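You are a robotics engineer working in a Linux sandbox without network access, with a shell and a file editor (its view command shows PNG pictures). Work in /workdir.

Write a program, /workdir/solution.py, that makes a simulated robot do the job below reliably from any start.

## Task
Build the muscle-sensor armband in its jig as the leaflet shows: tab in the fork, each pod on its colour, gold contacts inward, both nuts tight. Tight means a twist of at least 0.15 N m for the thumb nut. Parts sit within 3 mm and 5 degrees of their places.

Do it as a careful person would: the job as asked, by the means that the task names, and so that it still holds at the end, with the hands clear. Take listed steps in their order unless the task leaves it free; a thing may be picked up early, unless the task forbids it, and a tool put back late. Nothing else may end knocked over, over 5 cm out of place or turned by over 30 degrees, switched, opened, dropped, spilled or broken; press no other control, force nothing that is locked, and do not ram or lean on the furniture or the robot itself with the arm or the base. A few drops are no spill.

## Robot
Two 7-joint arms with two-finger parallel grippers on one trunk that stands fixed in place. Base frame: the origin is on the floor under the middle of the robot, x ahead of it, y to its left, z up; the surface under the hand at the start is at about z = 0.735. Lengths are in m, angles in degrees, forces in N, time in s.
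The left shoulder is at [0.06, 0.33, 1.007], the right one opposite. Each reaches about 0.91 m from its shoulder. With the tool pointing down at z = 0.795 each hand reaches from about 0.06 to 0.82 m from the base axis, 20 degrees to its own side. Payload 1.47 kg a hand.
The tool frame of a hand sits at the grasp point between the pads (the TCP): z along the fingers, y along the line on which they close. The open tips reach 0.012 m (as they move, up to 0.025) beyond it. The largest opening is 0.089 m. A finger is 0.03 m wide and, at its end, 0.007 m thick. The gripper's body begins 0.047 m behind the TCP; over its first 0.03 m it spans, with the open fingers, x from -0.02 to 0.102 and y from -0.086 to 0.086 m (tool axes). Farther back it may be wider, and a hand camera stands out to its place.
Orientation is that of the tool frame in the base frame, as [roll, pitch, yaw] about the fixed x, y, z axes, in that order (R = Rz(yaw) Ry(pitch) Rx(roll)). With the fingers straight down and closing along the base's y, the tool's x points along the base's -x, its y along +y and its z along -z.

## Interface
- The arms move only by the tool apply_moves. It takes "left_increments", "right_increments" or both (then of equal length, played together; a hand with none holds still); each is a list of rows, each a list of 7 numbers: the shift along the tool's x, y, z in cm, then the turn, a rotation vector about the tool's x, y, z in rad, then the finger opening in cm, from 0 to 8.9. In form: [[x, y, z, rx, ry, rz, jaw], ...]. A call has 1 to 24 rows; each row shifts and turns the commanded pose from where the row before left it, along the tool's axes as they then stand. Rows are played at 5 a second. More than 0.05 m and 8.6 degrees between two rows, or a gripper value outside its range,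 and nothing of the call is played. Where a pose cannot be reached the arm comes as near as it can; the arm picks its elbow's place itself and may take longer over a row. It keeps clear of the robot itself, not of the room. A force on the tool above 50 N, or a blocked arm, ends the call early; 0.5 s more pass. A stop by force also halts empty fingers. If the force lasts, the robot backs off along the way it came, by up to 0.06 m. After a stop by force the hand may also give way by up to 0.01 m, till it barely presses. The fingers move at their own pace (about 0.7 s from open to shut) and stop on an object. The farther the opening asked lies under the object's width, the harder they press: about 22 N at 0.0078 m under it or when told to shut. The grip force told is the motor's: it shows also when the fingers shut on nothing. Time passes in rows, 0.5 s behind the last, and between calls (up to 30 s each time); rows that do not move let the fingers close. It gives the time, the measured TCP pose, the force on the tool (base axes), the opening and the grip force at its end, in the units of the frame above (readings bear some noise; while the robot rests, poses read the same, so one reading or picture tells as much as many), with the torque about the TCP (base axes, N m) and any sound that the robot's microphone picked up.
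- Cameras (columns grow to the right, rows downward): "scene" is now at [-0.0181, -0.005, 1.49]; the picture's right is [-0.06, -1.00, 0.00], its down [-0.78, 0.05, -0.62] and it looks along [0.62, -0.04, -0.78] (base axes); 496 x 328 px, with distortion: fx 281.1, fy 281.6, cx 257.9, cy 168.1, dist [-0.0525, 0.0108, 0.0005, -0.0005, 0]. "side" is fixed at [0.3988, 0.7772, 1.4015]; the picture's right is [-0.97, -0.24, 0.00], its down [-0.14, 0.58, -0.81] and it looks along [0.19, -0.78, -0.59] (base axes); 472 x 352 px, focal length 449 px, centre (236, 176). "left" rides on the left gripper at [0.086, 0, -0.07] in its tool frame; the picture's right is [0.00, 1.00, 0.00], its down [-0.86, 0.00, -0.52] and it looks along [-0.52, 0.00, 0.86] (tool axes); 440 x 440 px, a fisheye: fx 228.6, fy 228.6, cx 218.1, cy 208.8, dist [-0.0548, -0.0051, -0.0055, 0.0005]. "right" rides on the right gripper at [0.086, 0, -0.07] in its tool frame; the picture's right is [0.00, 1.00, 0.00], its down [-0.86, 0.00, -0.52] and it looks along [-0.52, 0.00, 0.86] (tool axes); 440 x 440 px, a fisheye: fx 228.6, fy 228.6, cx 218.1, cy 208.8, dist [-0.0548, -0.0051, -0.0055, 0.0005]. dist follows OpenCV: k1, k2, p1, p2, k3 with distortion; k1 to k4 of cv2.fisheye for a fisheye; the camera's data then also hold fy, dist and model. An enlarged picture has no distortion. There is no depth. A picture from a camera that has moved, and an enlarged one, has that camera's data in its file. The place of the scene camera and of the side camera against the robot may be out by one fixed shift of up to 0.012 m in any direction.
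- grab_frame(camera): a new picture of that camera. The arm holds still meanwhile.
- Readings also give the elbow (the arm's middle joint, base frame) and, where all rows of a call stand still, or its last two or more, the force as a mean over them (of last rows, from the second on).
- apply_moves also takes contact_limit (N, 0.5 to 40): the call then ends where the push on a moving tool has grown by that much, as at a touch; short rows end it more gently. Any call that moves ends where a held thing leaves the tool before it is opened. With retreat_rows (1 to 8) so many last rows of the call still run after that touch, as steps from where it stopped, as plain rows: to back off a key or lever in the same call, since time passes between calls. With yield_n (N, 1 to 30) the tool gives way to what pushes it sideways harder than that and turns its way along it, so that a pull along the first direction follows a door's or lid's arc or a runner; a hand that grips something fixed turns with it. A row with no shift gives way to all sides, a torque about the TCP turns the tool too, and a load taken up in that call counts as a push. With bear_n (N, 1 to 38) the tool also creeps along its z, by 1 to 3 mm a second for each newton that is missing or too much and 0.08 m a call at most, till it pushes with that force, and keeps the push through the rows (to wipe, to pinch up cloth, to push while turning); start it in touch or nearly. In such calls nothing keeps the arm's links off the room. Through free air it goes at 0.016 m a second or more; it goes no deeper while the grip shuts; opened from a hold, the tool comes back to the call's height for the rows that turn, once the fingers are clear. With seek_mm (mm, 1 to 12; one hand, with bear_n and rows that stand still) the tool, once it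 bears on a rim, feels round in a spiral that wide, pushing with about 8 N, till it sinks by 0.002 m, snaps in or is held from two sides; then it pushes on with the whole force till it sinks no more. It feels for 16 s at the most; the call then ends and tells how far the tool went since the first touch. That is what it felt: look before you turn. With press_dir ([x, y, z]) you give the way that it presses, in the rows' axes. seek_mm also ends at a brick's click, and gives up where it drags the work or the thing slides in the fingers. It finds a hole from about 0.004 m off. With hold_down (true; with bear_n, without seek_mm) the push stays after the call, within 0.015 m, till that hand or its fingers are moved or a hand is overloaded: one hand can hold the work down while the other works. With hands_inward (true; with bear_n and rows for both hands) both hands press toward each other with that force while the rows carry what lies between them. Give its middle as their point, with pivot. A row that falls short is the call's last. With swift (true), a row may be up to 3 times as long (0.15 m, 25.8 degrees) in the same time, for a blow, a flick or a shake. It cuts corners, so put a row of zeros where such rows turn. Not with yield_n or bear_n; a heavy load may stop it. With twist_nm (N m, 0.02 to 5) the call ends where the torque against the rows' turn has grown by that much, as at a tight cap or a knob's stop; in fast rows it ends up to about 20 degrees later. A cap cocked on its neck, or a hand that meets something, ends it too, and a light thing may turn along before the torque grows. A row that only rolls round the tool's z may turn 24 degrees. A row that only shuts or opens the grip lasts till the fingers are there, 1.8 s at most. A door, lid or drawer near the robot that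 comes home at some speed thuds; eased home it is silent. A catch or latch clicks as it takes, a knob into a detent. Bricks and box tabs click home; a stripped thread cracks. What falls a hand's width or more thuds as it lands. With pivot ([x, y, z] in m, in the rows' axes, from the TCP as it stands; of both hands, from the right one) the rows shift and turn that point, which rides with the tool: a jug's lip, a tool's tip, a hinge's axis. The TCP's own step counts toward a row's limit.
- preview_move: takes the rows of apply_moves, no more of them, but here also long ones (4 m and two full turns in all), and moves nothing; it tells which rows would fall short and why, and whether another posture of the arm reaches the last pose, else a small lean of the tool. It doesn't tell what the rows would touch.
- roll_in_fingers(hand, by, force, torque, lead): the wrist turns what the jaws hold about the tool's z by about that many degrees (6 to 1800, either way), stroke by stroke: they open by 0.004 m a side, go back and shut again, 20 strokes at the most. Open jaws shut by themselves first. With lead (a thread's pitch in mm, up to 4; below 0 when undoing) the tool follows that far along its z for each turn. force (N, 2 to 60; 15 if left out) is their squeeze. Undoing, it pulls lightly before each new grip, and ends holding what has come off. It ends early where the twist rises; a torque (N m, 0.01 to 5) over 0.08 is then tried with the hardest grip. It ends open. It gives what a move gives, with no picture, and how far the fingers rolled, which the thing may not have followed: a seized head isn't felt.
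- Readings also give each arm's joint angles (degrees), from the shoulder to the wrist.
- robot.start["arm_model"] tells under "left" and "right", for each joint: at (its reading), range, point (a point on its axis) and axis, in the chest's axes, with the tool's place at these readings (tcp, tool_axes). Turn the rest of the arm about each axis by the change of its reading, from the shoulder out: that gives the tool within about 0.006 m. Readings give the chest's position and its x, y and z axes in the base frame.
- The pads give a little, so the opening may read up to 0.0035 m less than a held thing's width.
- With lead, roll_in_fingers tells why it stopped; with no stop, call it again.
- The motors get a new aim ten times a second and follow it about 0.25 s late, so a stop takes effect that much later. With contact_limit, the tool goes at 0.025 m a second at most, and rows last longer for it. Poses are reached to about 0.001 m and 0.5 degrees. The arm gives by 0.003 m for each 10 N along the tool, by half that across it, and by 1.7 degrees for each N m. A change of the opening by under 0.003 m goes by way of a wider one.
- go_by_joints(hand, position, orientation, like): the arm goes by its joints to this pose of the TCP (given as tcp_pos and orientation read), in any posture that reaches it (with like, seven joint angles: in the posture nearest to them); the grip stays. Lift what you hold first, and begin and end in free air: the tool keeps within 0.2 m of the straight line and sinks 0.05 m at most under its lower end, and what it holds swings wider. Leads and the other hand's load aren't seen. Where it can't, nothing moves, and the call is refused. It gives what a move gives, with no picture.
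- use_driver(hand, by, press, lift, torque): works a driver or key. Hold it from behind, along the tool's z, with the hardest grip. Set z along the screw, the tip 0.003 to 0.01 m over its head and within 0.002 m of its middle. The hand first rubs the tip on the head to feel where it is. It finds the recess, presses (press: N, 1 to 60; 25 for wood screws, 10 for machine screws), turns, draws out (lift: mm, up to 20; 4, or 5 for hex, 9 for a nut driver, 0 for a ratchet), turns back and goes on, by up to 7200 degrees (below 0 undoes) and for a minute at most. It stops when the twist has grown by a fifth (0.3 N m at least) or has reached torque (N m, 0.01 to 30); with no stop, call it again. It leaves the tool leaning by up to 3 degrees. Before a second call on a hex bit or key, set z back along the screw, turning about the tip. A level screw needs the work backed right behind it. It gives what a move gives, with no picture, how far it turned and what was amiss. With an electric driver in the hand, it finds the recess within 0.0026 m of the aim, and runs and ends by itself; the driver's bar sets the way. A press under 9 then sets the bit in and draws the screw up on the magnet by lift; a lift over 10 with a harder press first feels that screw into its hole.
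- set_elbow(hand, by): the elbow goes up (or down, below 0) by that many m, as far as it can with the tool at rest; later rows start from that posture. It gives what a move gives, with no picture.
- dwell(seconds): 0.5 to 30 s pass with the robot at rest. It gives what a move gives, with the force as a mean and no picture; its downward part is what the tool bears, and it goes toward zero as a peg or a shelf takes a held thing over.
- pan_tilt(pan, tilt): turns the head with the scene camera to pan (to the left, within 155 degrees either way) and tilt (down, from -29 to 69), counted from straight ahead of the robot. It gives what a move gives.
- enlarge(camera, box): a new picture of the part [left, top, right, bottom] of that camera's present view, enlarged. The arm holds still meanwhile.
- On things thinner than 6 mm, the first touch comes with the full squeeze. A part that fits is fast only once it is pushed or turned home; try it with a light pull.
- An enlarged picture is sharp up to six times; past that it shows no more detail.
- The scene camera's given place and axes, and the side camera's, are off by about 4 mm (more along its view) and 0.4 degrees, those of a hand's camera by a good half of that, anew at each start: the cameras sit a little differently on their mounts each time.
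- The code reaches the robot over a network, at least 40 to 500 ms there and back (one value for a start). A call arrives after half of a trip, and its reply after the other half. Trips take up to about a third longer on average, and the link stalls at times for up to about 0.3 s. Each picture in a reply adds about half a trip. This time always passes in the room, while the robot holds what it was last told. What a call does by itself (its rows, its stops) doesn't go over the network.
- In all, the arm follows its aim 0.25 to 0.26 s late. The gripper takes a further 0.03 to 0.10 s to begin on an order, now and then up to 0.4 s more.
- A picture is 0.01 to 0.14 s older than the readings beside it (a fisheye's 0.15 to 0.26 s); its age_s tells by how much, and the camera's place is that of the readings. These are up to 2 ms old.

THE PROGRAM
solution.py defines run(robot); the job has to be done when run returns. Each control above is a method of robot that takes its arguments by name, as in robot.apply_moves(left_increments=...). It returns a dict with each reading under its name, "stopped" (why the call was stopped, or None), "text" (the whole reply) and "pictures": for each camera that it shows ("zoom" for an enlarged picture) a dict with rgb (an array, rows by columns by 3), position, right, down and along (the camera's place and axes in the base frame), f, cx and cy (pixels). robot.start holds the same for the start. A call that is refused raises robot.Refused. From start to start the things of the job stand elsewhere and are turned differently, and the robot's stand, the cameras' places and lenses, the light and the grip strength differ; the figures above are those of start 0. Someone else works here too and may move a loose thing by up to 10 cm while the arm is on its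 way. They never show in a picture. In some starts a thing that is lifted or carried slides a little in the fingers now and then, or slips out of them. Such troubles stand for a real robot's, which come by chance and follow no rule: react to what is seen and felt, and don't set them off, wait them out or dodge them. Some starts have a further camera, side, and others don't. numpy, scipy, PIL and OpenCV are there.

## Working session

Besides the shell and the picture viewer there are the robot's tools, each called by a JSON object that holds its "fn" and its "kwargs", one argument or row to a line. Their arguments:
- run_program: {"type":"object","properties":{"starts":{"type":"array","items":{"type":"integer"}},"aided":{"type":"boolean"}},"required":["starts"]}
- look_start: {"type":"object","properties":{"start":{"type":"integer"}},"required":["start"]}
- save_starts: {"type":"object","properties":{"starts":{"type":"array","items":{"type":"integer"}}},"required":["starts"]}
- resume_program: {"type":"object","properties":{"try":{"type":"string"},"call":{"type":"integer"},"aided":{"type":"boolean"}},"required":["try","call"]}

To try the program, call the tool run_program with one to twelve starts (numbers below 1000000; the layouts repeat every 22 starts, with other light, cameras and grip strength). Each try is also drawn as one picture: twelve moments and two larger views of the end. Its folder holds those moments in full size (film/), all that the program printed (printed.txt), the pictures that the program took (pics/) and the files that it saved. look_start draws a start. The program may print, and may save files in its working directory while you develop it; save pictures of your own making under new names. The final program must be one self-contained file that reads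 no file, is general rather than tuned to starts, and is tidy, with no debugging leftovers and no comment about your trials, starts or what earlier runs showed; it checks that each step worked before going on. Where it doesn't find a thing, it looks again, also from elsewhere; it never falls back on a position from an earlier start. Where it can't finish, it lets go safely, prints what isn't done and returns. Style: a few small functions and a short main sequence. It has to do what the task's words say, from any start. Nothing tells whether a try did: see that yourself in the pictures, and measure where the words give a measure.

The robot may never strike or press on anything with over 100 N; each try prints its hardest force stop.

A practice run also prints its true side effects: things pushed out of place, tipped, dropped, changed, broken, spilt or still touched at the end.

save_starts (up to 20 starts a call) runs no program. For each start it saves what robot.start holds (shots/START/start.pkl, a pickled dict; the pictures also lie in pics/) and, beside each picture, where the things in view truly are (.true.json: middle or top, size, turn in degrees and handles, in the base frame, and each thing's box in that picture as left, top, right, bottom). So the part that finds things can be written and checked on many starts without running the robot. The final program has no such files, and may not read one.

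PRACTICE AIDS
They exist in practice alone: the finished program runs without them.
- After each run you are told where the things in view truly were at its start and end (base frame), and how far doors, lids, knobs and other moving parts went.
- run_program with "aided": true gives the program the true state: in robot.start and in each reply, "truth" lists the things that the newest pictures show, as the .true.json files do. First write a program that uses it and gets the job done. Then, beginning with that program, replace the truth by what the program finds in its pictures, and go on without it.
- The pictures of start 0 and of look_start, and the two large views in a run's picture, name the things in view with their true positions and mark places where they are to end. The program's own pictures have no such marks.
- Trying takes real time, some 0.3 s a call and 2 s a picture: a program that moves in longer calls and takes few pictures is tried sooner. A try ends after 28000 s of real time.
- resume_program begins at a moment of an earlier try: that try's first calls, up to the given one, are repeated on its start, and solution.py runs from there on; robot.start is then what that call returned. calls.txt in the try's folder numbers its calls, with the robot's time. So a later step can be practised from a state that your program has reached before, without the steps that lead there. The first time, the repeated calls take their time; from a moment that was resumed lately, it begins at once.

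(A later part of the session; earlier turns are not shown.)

View /workdir/v/a.png

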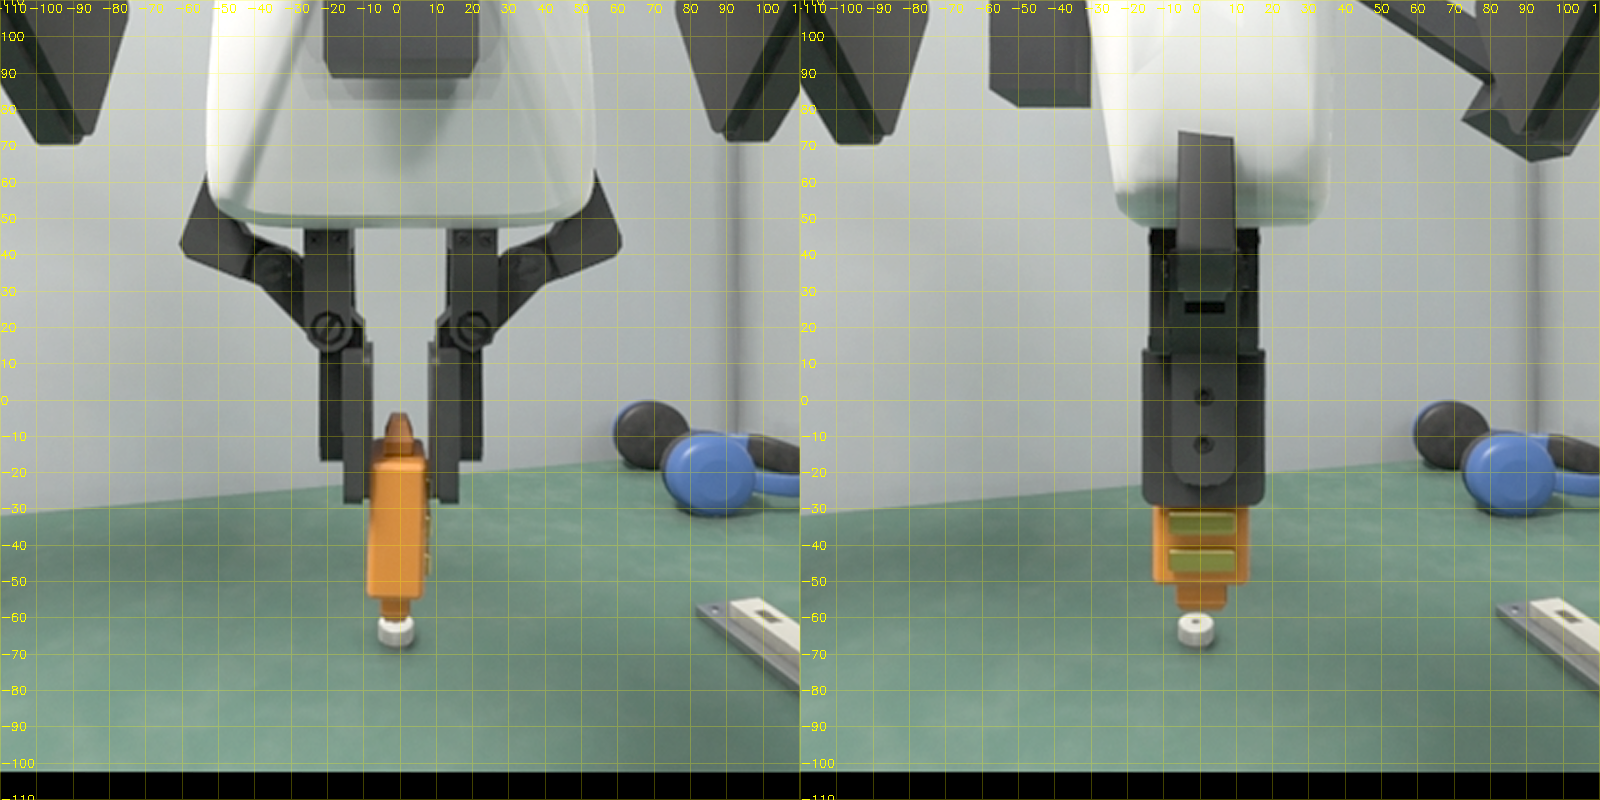

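{"fn": "run_program", "kwargs": {
  "starts": [0,1,2,3,4,5,6,7,8,9,10],
  "aided": true
}}

```text
start 0: the program ran to its end; ended at 10 s after 10 calls; force stops 0; side effects: none; picture: runs/006_start0/film.png
truly, at the start (base frame, m): pod ring middle [0.562, 0.164, 0.768], turned 164.0 degrees; top ring middle [0.479, -0.154, 0.74], turned -2.0 degrees; sensor pod middle [0.829, 0.368, 0.762], turned 0.0 degrees; sensor pod middle [0.586, -0.197, 0.762], turned -79.0 degrees; sensor pod middle [0.725, 0.031, 0.77], turned -23.0 degrees; sensor pod middle [0.697, 0.247, 0.762], turned 6.0 degrees; sensor pod middle [0.482, 0.004, 0.762], turned 127.0 degrees; sensor pod middle [0.605, -0.01, 0.77], turned 122.0 degrees; sensor pod middle [0.679, 0.351, 0.762], turned 114.0 degrees; sensor pod middle [0.533, -0.028, 0.762], turned -73.0 degrees; thumb nut middle [0.668, -0.151, 0.742], turned -87.0 degrees; thumb nut middle [0.517, -0.354, 0.742], turned 28.0 degrees; leaflet middle [0.879, 0.022, 0.868], turned -88.0 degrees
truly, at the end (base frame, m): pod ring middle [0.562, 0.164, 0.768], turned 164.0 degrees; top ring middle [0.479, -0.154, 0.74], turned -2.0 degrees; sensor pod middle [0.829, 0.368, 0.762], turned 0.0 degrees; sensor pod middle [0.586, -0.197, 0.762], turned -79.0 degrees; sensor pod middle [0.725, 0.031, 0.77], turned -23.0 degrees; sensor pod middle [0.697, 0.247, 0.762], turned 6.0 degrees; sensor pod middle [0.482, 0.004, 0.762], turned 127.0 degrees; sensor pod middle [0.605, -0.01, 0.77], turned 122.0 degrees; sensor pod middle [0.679, 0.351, 0.762], turned 114.0 degrees; sensor pod middle [0.533, -0.028, 0.762], turned -73.0 degrees; thumb nut middle [0.668, -0.151, 0.742], turned -87.0 degrees; thumb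 nut middle [0.517, -0.354, 0.742], turned 28.0 degrees
joints left err mm [-0.1  0.   0.5] deg [0.08 0.06 0.1 ] q [-23.3, -42.4, -2.4, 143.8, -1.7, 78.6, -164.6] None t 2.1 real 2.0
joints right err mm [-0.7 -0.1  0.1] deg [ 0.15 -0.13  0.2 ] q [-13.3, -46.8, -2.2, 146.1, -1.5, 80.6, -154.7] None t 4.9 real 2.5
962.2 663.4 290.7 (324, 496, 3) 1.3589012622833252
995.0 249.2 292.6 (324, 496, 3) 1.365788221359253
959.9 -164.6 290.5 (324, 496, 3) 1.3204686641693115
963.3 663.6 36.2 (324, 496, 3) 1.1972243785858154
985.7 249.1 35.3 (324, 496, 3) 1.3607537746429443
960.4 -164.6 36.5 (324, 496, 3) 1.241943597793579
real 15.51129412651062 1797876284.934792

start 1: the program ran to its end; ended at 10 s after 10 calls; force stops 0; side effects: none; picture: runs/006_start1/film.png
truly, at the start (base frame, m): pod ring middle [0.66, 0.335, 0.768], turned 59.0 degrees; top ring middle [0.723, -0.279, 0.74], turned 141.0 degrees; sensor pod middle [0.717, -0.054, 0.762], turned -149.0 degrees; sensor pod middle [0.419, -0.125, 0.762], turned 43.0 degrees; sensor pod middle [0.641, 0.156, 0.77], turned -2.0 degrees; sensor pod middle [0.804, 0.021, 0.762], turned -35.0 degrees; sensor pod middle [0.526, 0.009, 0.762], turned 75.0 degrees; sensor pod middle [0.688, 0.054, 0.77], turned -116.0 degrees; sensor pod middle [0.571, 0.142, 0.762], turned 102.0 degrees; sensor pod middle [0.544, -0.103, 0.762], turned 57.0 degrees; thumb nut middle [0.517, 0.056, 0.742], turned -177.0 degrees; thumb nut middle [0.574, 0.054, 0.742], turned 59.0 degrees
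truly, at the end (base frame, m): pod ring middle [0.66, 0.335, 0.768], turned 59.0 degrees; top ring middle [0.723, -0.279, 0.74], turned 141.0 degrees; sensor pod middle [0.717, -0.054, 0.762], turned -149.0 degrees; sensor pod middle [0.419, -0.125, 0.762], turned 43.0 degrees; sensor pod middle [0.641, 0.156, 0.77], turned -2.0 degrees; sensor pod middle [0.804, 0.021, 0.762], turned -35.0 degrees; sensor pod middle [0.526, 0.009, 0.762], turned 75.0 degrees; sensor pod middle [0.688, 0.054, 0.77], turned -116.0 degrees; sensor pod middle [0.571, 0.142, 0.762], turned 102.0 degrees; sensor pod middle [0.544, -0.103, 0.762], turned 57.0 degrees; thumb nut middle [0.517, 0.056, 0.742], turned -177.0 degrees; thumb nut middle [0.574, 0.054, 0.742], turned 59.0 degrees
joints left err mm [-0.2  0.1 -0.1] deg [0.15 0.13 0.  ] q [-23.2, -42.5, -2.4, 143.9, -1.9, 78.6, -164.6] None t 2.8 real 2.6
joints right err mm [-0.1  0.1 -0.2] deg [-0.13 -0.15 -0.1 ] q [-13.4, -46.8, -2.0, 146.2, -1.5, 80.4, -154.4] None t 5.7 real 2.6
972.6 668.7 294.8 (324, 496, 3) 1.4863560199737549
990.3 251.5 294.6 (324, 496, 3) 1.323410987854004
963.0 -164.2 293.7 (324, 496, 3) 1.0504653453826904
974.0 668.9 34.8 (324, 496, 3) 1.2160022258758545
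991.7 251.5 34.5 (324, 496, 3) 1.2835781574249268
963.6 -164.2 36.0 (324, 496, 3) 1.09379243850708
real 15.597177267074585 1797876309.3065162

start 2: the program ran to its end; ended at 14 s after 10 calls; force stops 0; side effects: none; picture: runs/006_start2/film.png
truly, at the start (base frame, m): pod ring middle [0.595, 0.452, 0.768], turned -37.0 degrees; top ring middle [0.461, 0.123, 0.74], turned -136.0 degrees; sensor pod middle [0.626, 0.321, 0.762], turned 153.0 degrees; sensor pod middle [0.653, -0.074, 0.762], turned -141.0 degrees; sensor pod middle [0.821, -0.044, 0.762], turned 138.0 degrees; sensor pod middle [0.626, 0.177, 0.77], turned 80.0 degrees; sensor pod middle [0.476, -0.022, 0.762], turned -2.0 degrees; sensor pod middle [0.889, 0.475, 0.762], turned 151.0 degrees; sensor pod middle [0.762, 0.546, 0.762], turned 41.0 degrees; sensor pod middle [0.704, 0.164, 0.77], turned -141.0 degrees; thumb nut middle [0.474, -0.082, 0.742], turned 157.0 degrees; thumb nut middle [0.665, -0.185, 0.742], turned 132.0 degrees
truly, at the end (base frame, m): pod ring middle [0.595, 0.452, 0.768], turned -37.0 degrees; top ring middle [0.461, 0.123, 0.74], turned -136.0 degrees; sensor pod middle [0.626, 0.321, 0.762], turned 153.0 degrees; sensor pod middle [0.653, -0.074, 0.762], turned -141.0 degrees; sensor pod middle [0.821, -0.044, 0.762], turned 138.0 degrees; sensor pod middle [0.626, 0.177, 0.77], turned 80.0 degrees; sensor pod middle [0.476, -0.022, 0.762], turned -2.0 degrees; sensor pod middle [0.889, 0.475, 0.762], turned 151.0 degrees; sensor pod middle [0.762, 0.546, 0.762], turned 41.0 degrees; sensor pod middle [0.704, 0.164, 0.77], turned -141.0 degrees; thumb nut middle [0.474, -0.082, 0.742], turned 157.0 degrees; thumb nut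 middle [0.665, -0.185, 0.742], turned 132.0 degrees
joints left err mm [-0.4  0.   0. ] deg [-0.08 -0.06  0.  ] q [-22.9, -42.6, -2.7, 143.9, -1.8, 78.6, -164.6] None t 6.6 real 5.9
joints right err mm [ 0.3 -0.1  0.1] deg [ 0.08 -0.06  0.1 ] q [-13.4, -46.5, -2.1, 146.0, -1.5, 80.5, -154.7] None t 9.4 real 2.9
966.4 665.8 292.3 (324, 496, 3) 1.7646653652191162
991.9 251.9 293.2 (324, 496, 3) 1.2146570682525635
963.4 -166.1 292.1 (324, 496, 3) 1.1774482727050781
967.1 666.0 37.7 (324, 496, 3) 1.1661362648010254
991.9 251.9 36.5 (324, 496, 3) 1.246690273284912
964.9 -166.3 37.7 (324, 496, 3) 1.1776001453399658
real 19.233296394348145 1797876340.7001054

start 3: the program ran to its end; ended at 10 s after 10 calls; force stops 0; side effects: none; picture: runs/006_start3/film.png
truly, at the start (base frame, m): pod ring middle [0.609, 0.295, 0.768], turned 0.0 degrees; top ring middle [0.496, -0.122, 0.74], turned -90.0 degrees; sensor pod middle [0.774, 0.125, 0.762], turned 78.0 degrees; sensor pod middle [0.638, -0.3, 0.762], turned -44.0 degrees; sensor pod middle [0.732, 0.069, 0.77], turned 17.0 degrees; sensor pod middle [0.567, 0.484, 0.762], turned -142.0 degrees; sensor pod middle [0.434, -0.006, 0.762], turned -71.0 degrees; sensor pod middle [0.496, 0.3, 0.762], turned 28.0 degrees; sensor pod middle [0.578, 0.033, 0.77], turned 158.0 degrees; sensor pod middle [0.471, 0.043, 0.762], turned -98.0 degrees; thumb nut middle [0.605, -0.061, 0.742], turned -54.0 degrees; thumb nut middle [0.77, -0.248, 0.742], turned 73.0 degrees; headphones middle [0.905, -0.44, 0.772], turned -80.0 degrees; insulating tape middle [0.955, -0.3, 0.744], turned -90.0 degrees
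truly, at the end (base frame, m): pod ring middle [0.609, 0.295, 0.768], turned 0.0 degrees; top ring middle [0.496, -0.122, 0.74], turned -90.0 degrees; sensor pod middle [0.774, 0.125, 0.762], turned 78.0 degrees; sensor pod middle [0.638, -0.3, 0.762], turned -44.0 degrees; sensor pod middle [0.732, 0.069, 0.77], turned 17.0 degrees; sensor pod middle [0.567, 0.484, 0.762], turned -142.0 degrees; sensor pod middle [0.434, -0.006, 0.762], turned -71.0 degrees; sensor pod middle [0.496, 0.3, 0.762], turned 28.0 degrees; sensor pod middle [0.578, 0.033, 0.77], turned 158.0 degrees; sensor pod middle [0.471, 0.043, 0.762], turned -98.0 degrees; thumb nut middle [0.605, -0.061, 0.742], turned -54.0 degrees; thumb nut middle [0.77, -0.248, 0.742], turned 73.0 degrees
joints left err mm [-0.7  0.1 -0.2] deg [-0.08 -0.06  0.1 ] q [-23.4, -42.6, -2.5, 144.0, -1.6, 78.6, -164.8] None t 2.1 real 2.0
joints right err mm [ 0.   0.2 -0.3] deg [-0.08  0.06 -0.1 ] q [-13.1, -46.6, -2.1, 146.0, -1.6, 80.5, -154.2] None t 4.9 real 2.5
964.5 664.6 291.7 (324, 496, 3) 1.6297452449798584
990.8 249.2 292.6 (324, 496, 3) 1.2096867561340332
962.7 -166.1 291.5 (324, 496, 3) 1.3464024066925049
966.2 665.1 35.3 (324, 496, 3) 1.328235149383545
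991.4 249.2 34.2 (324, 496, 3) 1.2822823524475098
963.9 -166.2 35.5 (324, 496, 3) 1.3920352458953857
real 15.605993747711182 1797876308.8252482

start 4: the program ran to its end; ended at 7 s after 10 calls; force stops 0; side effects: none; picture: runs/006_start4/film.png
truly, at the start (base frame, m): pod ring middle [0.623, 0.282, 0.768], turned -69.0 degrees; top ring middle [0.641, -0.061, 0.74], turned -153.0 degrees; sensor pod middle [0.766, 0.001, 0.762], turned -124.0 degrees; sensor pod middle [0.632, -0.291, 0.762], turned -75.0 degrees; sensor pod middle [0.561, 0.069, 0.77], turned -147.0 degrees; sensor pod middle [0.704, 0.494, 0.762], turned -147.0 degrees; sensor pod middle [0.472, -0.255, 0.762], turned 42.0 degrees; sensor pod middle [0.5, 0.203, 0.762], turned -113.0 degrees; sensor pod middle [0.691, 0.103, 0.77], turned 126.0 degrees; sensor pod middle [0.606, -0.353, 0.762], turned -37.0 degrees; thumb nut middle [0.813, -0.261, 0.742], turned 151.0 degrees; thumb nut middle [0.474, -0.123, 0.742], turned 140.0 degrees
truly, at the end (base frame, m): pod ring middle [0.623, 0.282, 0.768], turned -69.0 degrees; top ring middle [0.641, -0.061, 0.74], turned -153.0 degrees; sensor pod middle [0.766, 0.001, 0.762], turned -124.0 degrees; sensor pod middle [0.632, -0.291, 0.762], turned -75.0 degrees; sensor pod middle [0.561, 0.069, 0.77], turned -147.0 degrees; sensor pod middle [0.704, 0.494, 0.762], turned -147.0 degrees; sensor pod middle [0.472, -0.255, 0.762], turned 42.0 degrees; sensor pod middle [0.5, 0.203, 0.762], turned -113.0 degrees; sensor pod middle [0.691, 0.103, 0.77], turned 126.0 degrees; sensor pod middle [0.606, -0.353, 0.762], turned -37.0 degrees; thumb nut middle [0.813, -0.261, 0.742], turned 151.0 degrees; thumb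 nut middle [0.474, -0.123, 0.742], turned 140.0 degrees
joints left err mm [-0.7  0.4 -0.1] deg [ 0.08  0.06 -0.1 ] q [-23.2, -42.6, -2.5, 143.9, -1.8, 78.6, -164.8] None t 2.0 real 1.9
joints right err mm [ 0.1  0.3 -0.3] deg [-0.06 -0.08 -0.1 ] q [-13.3, -46.7, -2.0, 146.1, -1.5, 80.4, -154.4] None t 4.5 real 2.4
968.8 666.7 292.3 (324, 496, 3) 1.3462274074554443
986.0 249.6 291.9 (324, 496, 3) 1.007561206817627
966.6 -167.2 291.9 (324, 496, 3) 0.8254745006561279
969.5 666.9 35.7 (324, 496, 3) 0.7372622489929199
986.8 249.4 35.3 (324, 496, 3) 0.8777761459350586
967.3 -167.3 35.8 (324, 496, 3) 0.7921848297119141
real 12.659251689910889 1797876304.9886477

start 5: the program ran to its end; ended at 9 s after 10 calls; force stops 0; side effects: none; picture: runs/006_start5/film.png
truly, at the start (base frame, m): pod ring middle [0.598, 0.265, 0.768], turned 82.0 degrees; top ring middle [0.636, -0.26, 0.74], turned -169.0 degrees; sensor pod middle [0.56, 0.149, 0.77], turned -178.0 degrees; sensor pod middle [0.441, -0.27, 0.762], turned 45.0 degrees; sensor pod middle [0.524, -0.122, 0.762], turned -105.0 degrees; sensor pod middle [0.812, 0.382, 0.762], turned 172.0 degrees; sensor pod middle [0.701, 0.152, 0.77], turned 143.0 degrees; sensor pod middle [0.576, -0.014, 0.762], turned 36.0 degrees; sensor pod middle [0.744, 0.202, 0.762], turned 167.0 degrees; sensor pod middle [0.706, 0.049, 0.751], turned 103.0 degrees; thumb nut middle [0.505, 0.088, 0.742], turned 123.0 degrees; thumb nut middle [0.667, -0.148, 0.742], turned 77.0 degrees
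truly, at the end (base frame, m): pod ring middle [0.598, 0.265, 0.768], turned 82.0 degrees; top ring middle [0.636, -0.26, 0.74], turned -169.0 degrees; sensor pod middle [0.56, 0.149, 0.77], turned -178.0 degrees; sensor pod middle [0.441, -0.27, 0.762], turned 45.0 degrees; sensor pod middle [0.524, -0.122, 0.762], turned -105.0 degrees; sensor pod middle [0.812, 0.382, 0.762], turned 172.0 degrees; sensor pod middle [0.701, 0.152, 0.77], turned 143.0 degrees; sensor pod middle [0.576, -0.014, 0.762], turned 36.0 degrees; sensor pod middle [0.744, 0.202, 0.762], turned 167.0 degrees; sensor pod middle [0.706, 0.049, 0.751], turned 103.0 degrees; thumb nut middle [0.505, 0.088, 0.742], turned 123.0 degrees; thumb nut middle [0.667, -0.148, 0.742], turned 77.0 degrees
joints left err mm [ 0.1 -0.3  0.2] deg [-0.06  0.08 -0.1 ] q [-23.2, -42.3, -2.4, 143.7, -1.7, 78.7, -164.8] None t 2.5 real 2.4
joints right err mm [-0.5 -0.1 -0.4] deg [ 0.31 -0.26 -0.1 ] q [-13.4, -46.8, -2.3, 146.2, -1.3, 80.5, -154.7] None t 5.3 real 2.7
965.4 664.6 293.8 (324, 496, 3) 1.3464808464050293
990.5 249.6 294.8 (324, 496, 3) 1.0166850090026855
963.1 -164.8 293.8 (324, 496, 3) 0.933159351348877
966.2 664.7 36.5 (324, 496, 3) 0.876500129699707
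991.4 249.8 35.3 (324, 496, 3) 1.0348424911499023
963.9 -164.9 36.5 (324, 496, 3) 0.8642456531524658
real 14.09475040435791 1797876333.2660036

start 6: the program ran to its end; ended at 9 s after 10 calls; force stops 0; side effects: none; picture: runs/006_start6/film.png
truly, at the start (base frame, m): pod ring middle [0.616, 0.281, 0.768], turned 129.0 degrees; top ring middle [0.638, -0.07, 0.74], turned -96.0 degrees; sensor pod middle [0.615, 0.117, 0.77], turned -52.0 degrees; sensor pod middle [0.797, -0.201, 0.743], turned 118.0 degrees; sensor pod middle [0.767, 0.073, 0.762], turned -80.0 degrees; sensor pod middle [0.83, 0.333, 0.762], turned -159.0 degrees; sensor pod middle [0.694, 0.029, 0.77], turned -132.0 degrees; sensor pod middle [0.822, 0.456, 0.762], turned -173.0 degrees; sensor pod middle [0.727, 0.151, 0.77], turned 129.0 degrees; sensor pod middle [0.755, -0.279, 0.762], turned -144.0 degrees; thumb nut middle [0.571, -0.236, 0.742], turned -15.0 degrees; thumb nut middle [0.43, -0.231, 0.742], turned 65.0 degrees
truly, at the end (base frame, m): pod ring middle [0.616, 0.281, 0.768], turned 129.0 degrees; top ring middle [0.638, -0.07, 0.74], turned -96.0 degrees; sensor pod middle [0.615, 0.117, 0.77], turned -52.0 degrees; sensor pod middle [0.797, -0.201, 0.743], turned 118.0 degrees; sensor pod middle [0.767, 0.073, 0.762], turned -80.0 degrees; sensor pod middle [0.83, 0.333, 0.762], turned -159.0 degrees; sensor pod middle [0.694, 0.029, 0.77], turned -132.0 degrees; sensor pod middle [0.822, 0.456, 0.762], turned -173.0 degrees; sensor pod middle [0.727, 0.151, 0.77], turned 129.0 degrees; sensor pod middle [0.755, -0.279, 0.762], turned -144.0 degrees; thumb nut middle [0.571, -0.236, 0.742], turned -15.0 degrees; thumb nut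 middle [0.43, -0.231, 0.742], turned 65.0 degrees
joints left err mm [0.  0.6 0.4] deg [ 0.05 -0.22  0.1 ] q [-23.5, -42.6, -2.4, 143.9, -1.6, 78.4, -164.8] None t 2.3 real 2.1
joints right err mm [ 0.2  0.2 -0.5] deg [-0.08  0.06  0.  ] q [-13.3, -46.6, -2.0, 146.1, -1.6, 80.5, -154.4] None t 5.0 real 2.6
968.3 666.2 295.0 (324, 496, 3) 1.416858196258545
984.5 249.6 294.8 (324, 496, 3) 1.1330761909484863
965.9 -166.2 295.0 (324, 496, 3) 0.9723351001739502
969.1 666.3 35.3 (324, 496, 3) 1.354637622833252
985.3 249.8 35.3 (324, 496, 3) 1.100909948348999
966.7 -166.4 35.4 (324, 496, 3) 1.2202064990997314
real 15.080081701278687 1797876308.9505136

start 7: the program ran to its end; ended at 9 s after 10 calls; force stops 0; side effects: none; picture: runs/006_start7/film.png
truly, at the start (base frame, m): pod ring middle [0.527, 0.248, 0.768], turned -129.0 degrees; top ring middle [0.47, -0.148, 0.74], turned -130.0 degrees; sensor pod middle [0.665, 0.245, 0.762], turned -26.0 degrees; sensor pod middle [0.667, -0.326, 0.762], turned -81.0 degrees; sensor pod middle [0.613, 0.029, 0.77], turned 8.0 degrees; sensor pod middle [0.707, -0.018, 0.77], turned -172.0 degrees; sensor pod middle [0.422, -0.175, 0.772], turned 176.0 degrees; sensor pod middle [0.765, 0.041, 0.762], turned 71.0 degrees; sensor pod middle [0.651, -0.009, 0.77], turned -167.0 degrees; sensor pod middle [0.593, -0.025, 0.77], turned 9.0 degrees; thumb nut middle [0.615, -0.301, 0.742], turned -176.0 degrees; thumb nut middle [0.664, -0.154, 0.742], turned -162.0 degrees
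truly, at the end (base frame, m): pod ring middle [0.527, 0.248, 0.768], turned -129.0 degrees; top ring middle [0.47, -0.148, 0.74], turned -130.0 degrees; sensor pod middle [0.665, 0.245, 0.762], turned -26.0 degrees; sensor pod middle [0.667, -0.326, 0.762], turned -81.0 degrees; sensor pod middle [0.613, 0.029, 0.77], turned 8.0 degrees; sensor pod middle [0.707, -0.018, 0.77], turned -172.0 degrees; sensor pod middle [0.422, -0.175, 0.772], turned 176.0 degrees; sensor pod middle [0.765, 0.041, 0.762], turned 71.0 degrees; sensor pod middle [0.651, -0.009, 0.77], turned -167.0 degrees; sensor pod middle [0.593, -0.025, 0.77], turned 9.0 degrees; thumb nut middle [0.615, -0.301, 0.742], turned -176.0 degrees; thumb nut middle [0.664, -0.154, 0.742], turned -162.0 degrees
joints left err mm [-0.2 -0.1 -0.2] deg [ 0.08  0.06 -0.1 ] q [-23.1, -42.5, -2.5, 143.9, -1.8, 78.6, -164.7] None t 2.1 real 1.9
joints right err mm [-0.3 -0.4 -0.1] deg [-0.08  0.06 -0.2 ] q [-13.3, -46.6, -2.1, 146.0, -1.7, 80.6, -154.3] None t 4.9 real 2.6
963.9 664.5 292.4 (324, 496, 3) 1.3039164543151855
988.3 249.5 293.1 (324, 496, 3) 1.0066313743591309
961.2 -165.2 292.2 (324, 496, 3) 1.251030445098877
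964.5 664.6 36.9 (324, 496, 3) 1.1611385345458984
989.4 249.2 35.9 (324, 496, 3) 1.3148643970489502
961.9 -165.4 37.0 (324, 496, 3) 1.1978702545166016
real 14.262314081192017 1797876283.519095

start 8: the program ran to its end; ended at 11 s after 10 calls; force stops 0; side effects: none; picture: runs/006_start8/film.png
truly, at the start (base frame, m): pod ring middle [0.572, 0.283, 0.768], turned 2.0 degrees; top ring middle [0.595, -0.127, 0.74], turned -95.0 degrees; sensor pod middle [0.577, -0.025, 0.762], turned -60.0 degrees; sensor pod middle [0.65, -0.021, 0.762], turned 169.0 degrees; sensor pod middle [0.755, 0.082, 0.762], turned -23.0 degrees; sensor pod middle [0.56, 0.132, 0.77], turned -126.0 degrees; sensor pod middle [0.473, -0.139, 0.762], turned 22.0 degrees; sensor pod middle [0.761, 0.185, 0.762], turned -114.0 degrees; sensor pod middle [0.594, 0.067, 0.77], turned 138.0 degrees; sensor pod middle [0.687, 0.077, 0.77], turned -35.0 degrees; thumb nut middle [0.824, -0.275, 0.742], turned -88.0 degrees; thumb nut middle [0.726, -0.287, 0.742], turned 13.0 degrees; leaflet middle [0.894, 0.046, 0.868], turned -92.0 degrees
truly, at the end (base frame, m): pod ring middle [0.572, 0.283, 0.768], turned 2.0 degrees; top ring middle [0.595, -0.127, 0.74], turned -95.0 degrees; sensor pod middle [0.577, -0.025, 0.762], turned -60.0 degrees; sensor pod middle [0.65, -0.021, 0.762], turned 169.0 degrees; sensor pod middle [0.755, 0.082, 0.762], turned -23.0 degrees; sensor pod middle [0.56, 0.132, 0.77], turned -126.0 degrees; sensor pod middle [0.473, -0.139, 0.762], turned 22.0 degrees; sensor pod middle [0.761, 0.185, 0.762], turned -114.0 degrees; sensor pod middle [0.594, 0.067, 0.77], turned 138.0 degrees; sensor pod middle [0.687, 0.077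, 0.77], turned -35.0 degrees; thumb nut middle [0.824, -0.275, 0.742], turned -88.0 degrees; thumb nut middle [0.726, -0.287, 0.742], turned 13.0 degrees
joints left err mm [-0.1 -0.1 -0.3] deg [0. 0. 0.] q [-23.2, -42.5, -2.4, 143.9, -1.7, 78.5, -164.7] None t 3.6 real 3.4
joints right err mm [-0.7 -0.2  0.1] deg [0.05 0.22 0.  ] q [-13.2, -46.5, -2.3, 145.9, -1.6, 80.8, -154.5] None t 6.1 real 2.2
963.5 665.4 292.3 (324, 496, 3) 1.3646337985992432
989.7 249.7 293.2 (324, 496, 3) 1.372166633605957
961.2 -166.1 292.1 (324, 496, 3) 1.2630527019500732
965.0 666.0 37.7 (324, 496, 3) 1.150665283203125
992.2 249.5 36.1 (324, 496, 3) 1.3091919422149658
962.7 -166.3 37.7 (324, 496, 3) 1.2426624298095703
real 16.33893084526062 1797876285.6839025

start 9: the program ran to its end; ended at 7 s after 10 calls; force stops 0; side effects: none; picture: runs/006_start9/film.png
truly, at the start (base frame, m): pod ring middle [0.618, 0.226, 0.768], turned -79.0 degrees; top ring middle [0.637, -0.202, 0.74], turned -99.0 degrees; sensor pod middle [0.693, -0.045, 0.77], turned 63.0 degrees; sensor pod middle [0.676, -0.229, 0.772], turned 62.0 degrees; sensor pod middle [0.887, -0.294, 0.762], turned -152.0 degrees; sensor pod middle [0.51, 0.094, 0.762], turned 146.0 degrees; sensor pod middle [0.654, 0.009, 0.77], turned -68.0 degrees; sensor pod middle [0.5, 0.148, 0.762], turned -21.0 degrees; sensor pod middle [0.652, 0.384, 0.762], turned -45.0 degrees; sensor pod middle [0.41, -0.204, 0.762], turned 169.0 degrees; thumb nut middle [0.505, -0.033, 0.742], turned 57.0 degrees; thumb nut middle [0.513, -0.25, 0.742], turned -143.0 degrees
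truly, at the end (base frame, m): pod ring middle [0.618, 0.226, 0.768], turned -79.0 degrees; top ring middle [0.637, -0.202, 0.74], turned -99.0 degrees; sensor pod middle [0.693, -0.045, 0.77], turned 63.0 degrees; sensor pod middle [0.676, -0.229, 0.772], turned 62.0 degrees; sensor pod middle [0.887, -0.294, 0.762], turned -152.0 degrees; sensor pod middle [0.51, 0.094, 0.762], turned 146.0 degrees; sensor pod middle [0.654, 0.009, 0.77], turned -68.0 degrees; sensor pod middle [0.5, 0.148, 0.762], turned -21.0 degrees; sensor pod middle [0.652, 0.384, 0.762], turned -45.0 degrees; sensor pod middle [0.41, -0.204, 0.762], turned 169.0 degrees; thumb nut middle [0.505, -0.033, 0.742], turned 57.0 degrees; thumb nut middle [0.513, -0.25, 0.742], turned -143.0 degrees
joints left err mm [ 0.4 -0.1  0.1] deg [0. 0. 0.] q [-23.1, -42.4, -2.5, 143.8, -1.8, 78.6, -164.6] None t 2.4 real 2.2
joints right err mm [-0.2 -0.2 -0.5] deg [ 0.  -0.  -0.1] q [-13.4, -46.6, -2.1, 146.1, -1.5, 80.5, -154.4] None t 5.0 real 2.5
960.6 663.5 293.8 (324, 496, 3) 1.2568247318267822
994.2 249.3 295.8 (324, 496, 3) 0.8551108837127686
966.1 -165.4 294.7 (324, 496, 3) 0.7383110523223877
961.3 663.5 35.8 (324, 496, 3) 0.8244493007659912
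995.1 249.6 33.4 (324, 496, 3) 0.7576358318328857
966.8 -165.5 35.0 (324, 496, 3) 0.8784949779510498
real 12.653473377227783 1797876281.0855753

start 10: the program ran to its end; ended at 8 s after 10 calls; force stops 0; side effects: none; picture: runs/006_start10/film.png
truly, at the start (base frame, m): pod ring middle [0.5, 0.27, 0.768], turned -90.0 degrees; top ring middle [0.53, -0.154, 0.74], turned 21.0 degrees; sensor pod middle [0.588, 0.074, 0.77], turned -67.0 degrees; sensor pod middle [0.484, 0.015, 0.762], turned -121.0 degrees; sensor pod middle [0.626, 0.22, 0.762], turned 140.0 degrees; sensor pod middle [0.647, 0.287, 0.762], turned 63.0 degrees; sensor pod middle [0.636, -0.291, 0.762], turned 176.0 degrees; sensor pod middle [0.631, 0.473, 0.762], turned 147.0 degrees; sensor pod middle [0.827, 0.422, 0.762], turned 63.0 degrees; sensor pod middle [0.707, 0.177, 0.77], turned -165.0 degrees; thumb nut middle [0.658, -0.046, 0.742], turned -161.0 degrees; thumb nut middle [0.78, -0.151, 0.742], turned -2.0 degrees
truly, at the end (base frame, m): pod ring middle [0.5, 0.27, 0.768], turned -90.0 degrees; top ring middle [0.53, -0.154, 0.74], turned 21.0 degrees; sensor pod middle [0.588, 0.074, 0.77], turned -67.0 degrees; sensor pod middle [0.484, 0.015, 0.762], turned -121.0 degrees; sensor pod middle [0.626, 0.22, 0.762], turned 140.0 degrees; sensor pod middle [0.647, 0.287, 0.762], turned 63.0 degrees; sensor pod middle [0.636, -0.291, 0.762], turned 176.0 degrees; sensor pod middle [0.631, 0.473, 0.762], turned 147.0 degrees; sensor pod middle [0.827, 0.422, 0.762], turned 63.0 degrees; sensor pod middle [0.707, 0.177, 0.77], turned -165.0 degrees; thumb nut middle [0.658, -0.046, 0.742], turned -161.0 degrees; thumb nut middle [0.78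, -0.151, 0.742], turned -2.0 degrees
joints left err mm [-0.1 -0.1  0.2] deg [ 0.05 -0.22 -0.2 ] q [-23.3, -42.6, -2.5, 143.9, -1.7, 78.5, -165.0] None t 2.5 real 2.5
joints right err mm [-0.4  0.2  0.1] deg [ 0.  -0.  -0.1] q [-13.3, -46.6, -2.1, 146.0, -1.6, 80.6, -154.4] None t 4.7 real 2.2
964.7 664.5 292.4 (324, 496, 3) 1.3184404373168945
989.1 249.5 293.1 (324, 496, 3) 0.9519839286804199
962.0 -165.2 292.2 (324, 496, 3) 0.8735182285308838
965.9 664.7 36.8 (324, 496, 3) 0.8432528972625732
990.2 249.2 35.9 (324, 496, 3) 0.8373401165008545
963.3 -165.4 36.9 (324, 496, 3) 0.8424265384674072
real 12.867231845855713 1797876332.7552912
```

```bash
cd /workdir; ls runs; for r in runs/*/tiles.pkl; do tail -1 $(dirname $r)/printed.txt; done
```

```text
002_start0
003_start0
004_start0
005_start0
006_start0
006_start1
006_start10
006_start2
006_start3
006_start4
006_start5
006_start6
006_start7
006_start8
006_start9
real 15.51129412651062 1797876284.934792
real 15.597177267074585 1797876309.3065162
real 12.867231845855713 1797876332.7552912
real 19.233296394348145 1797876340.7001054
real 15.605993747711182 1797876308.8252482
real 12.659251689910889 1797876304.9886477
real 14.09475040435791 1797876333.2660036
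real 15.080081701278687 1797876308.9505136
real 14.262314081192017 1797876283.519095
real 16.33893084526062 1797876285.6839025
real 12.653473377227783 1797876281.0855753
```

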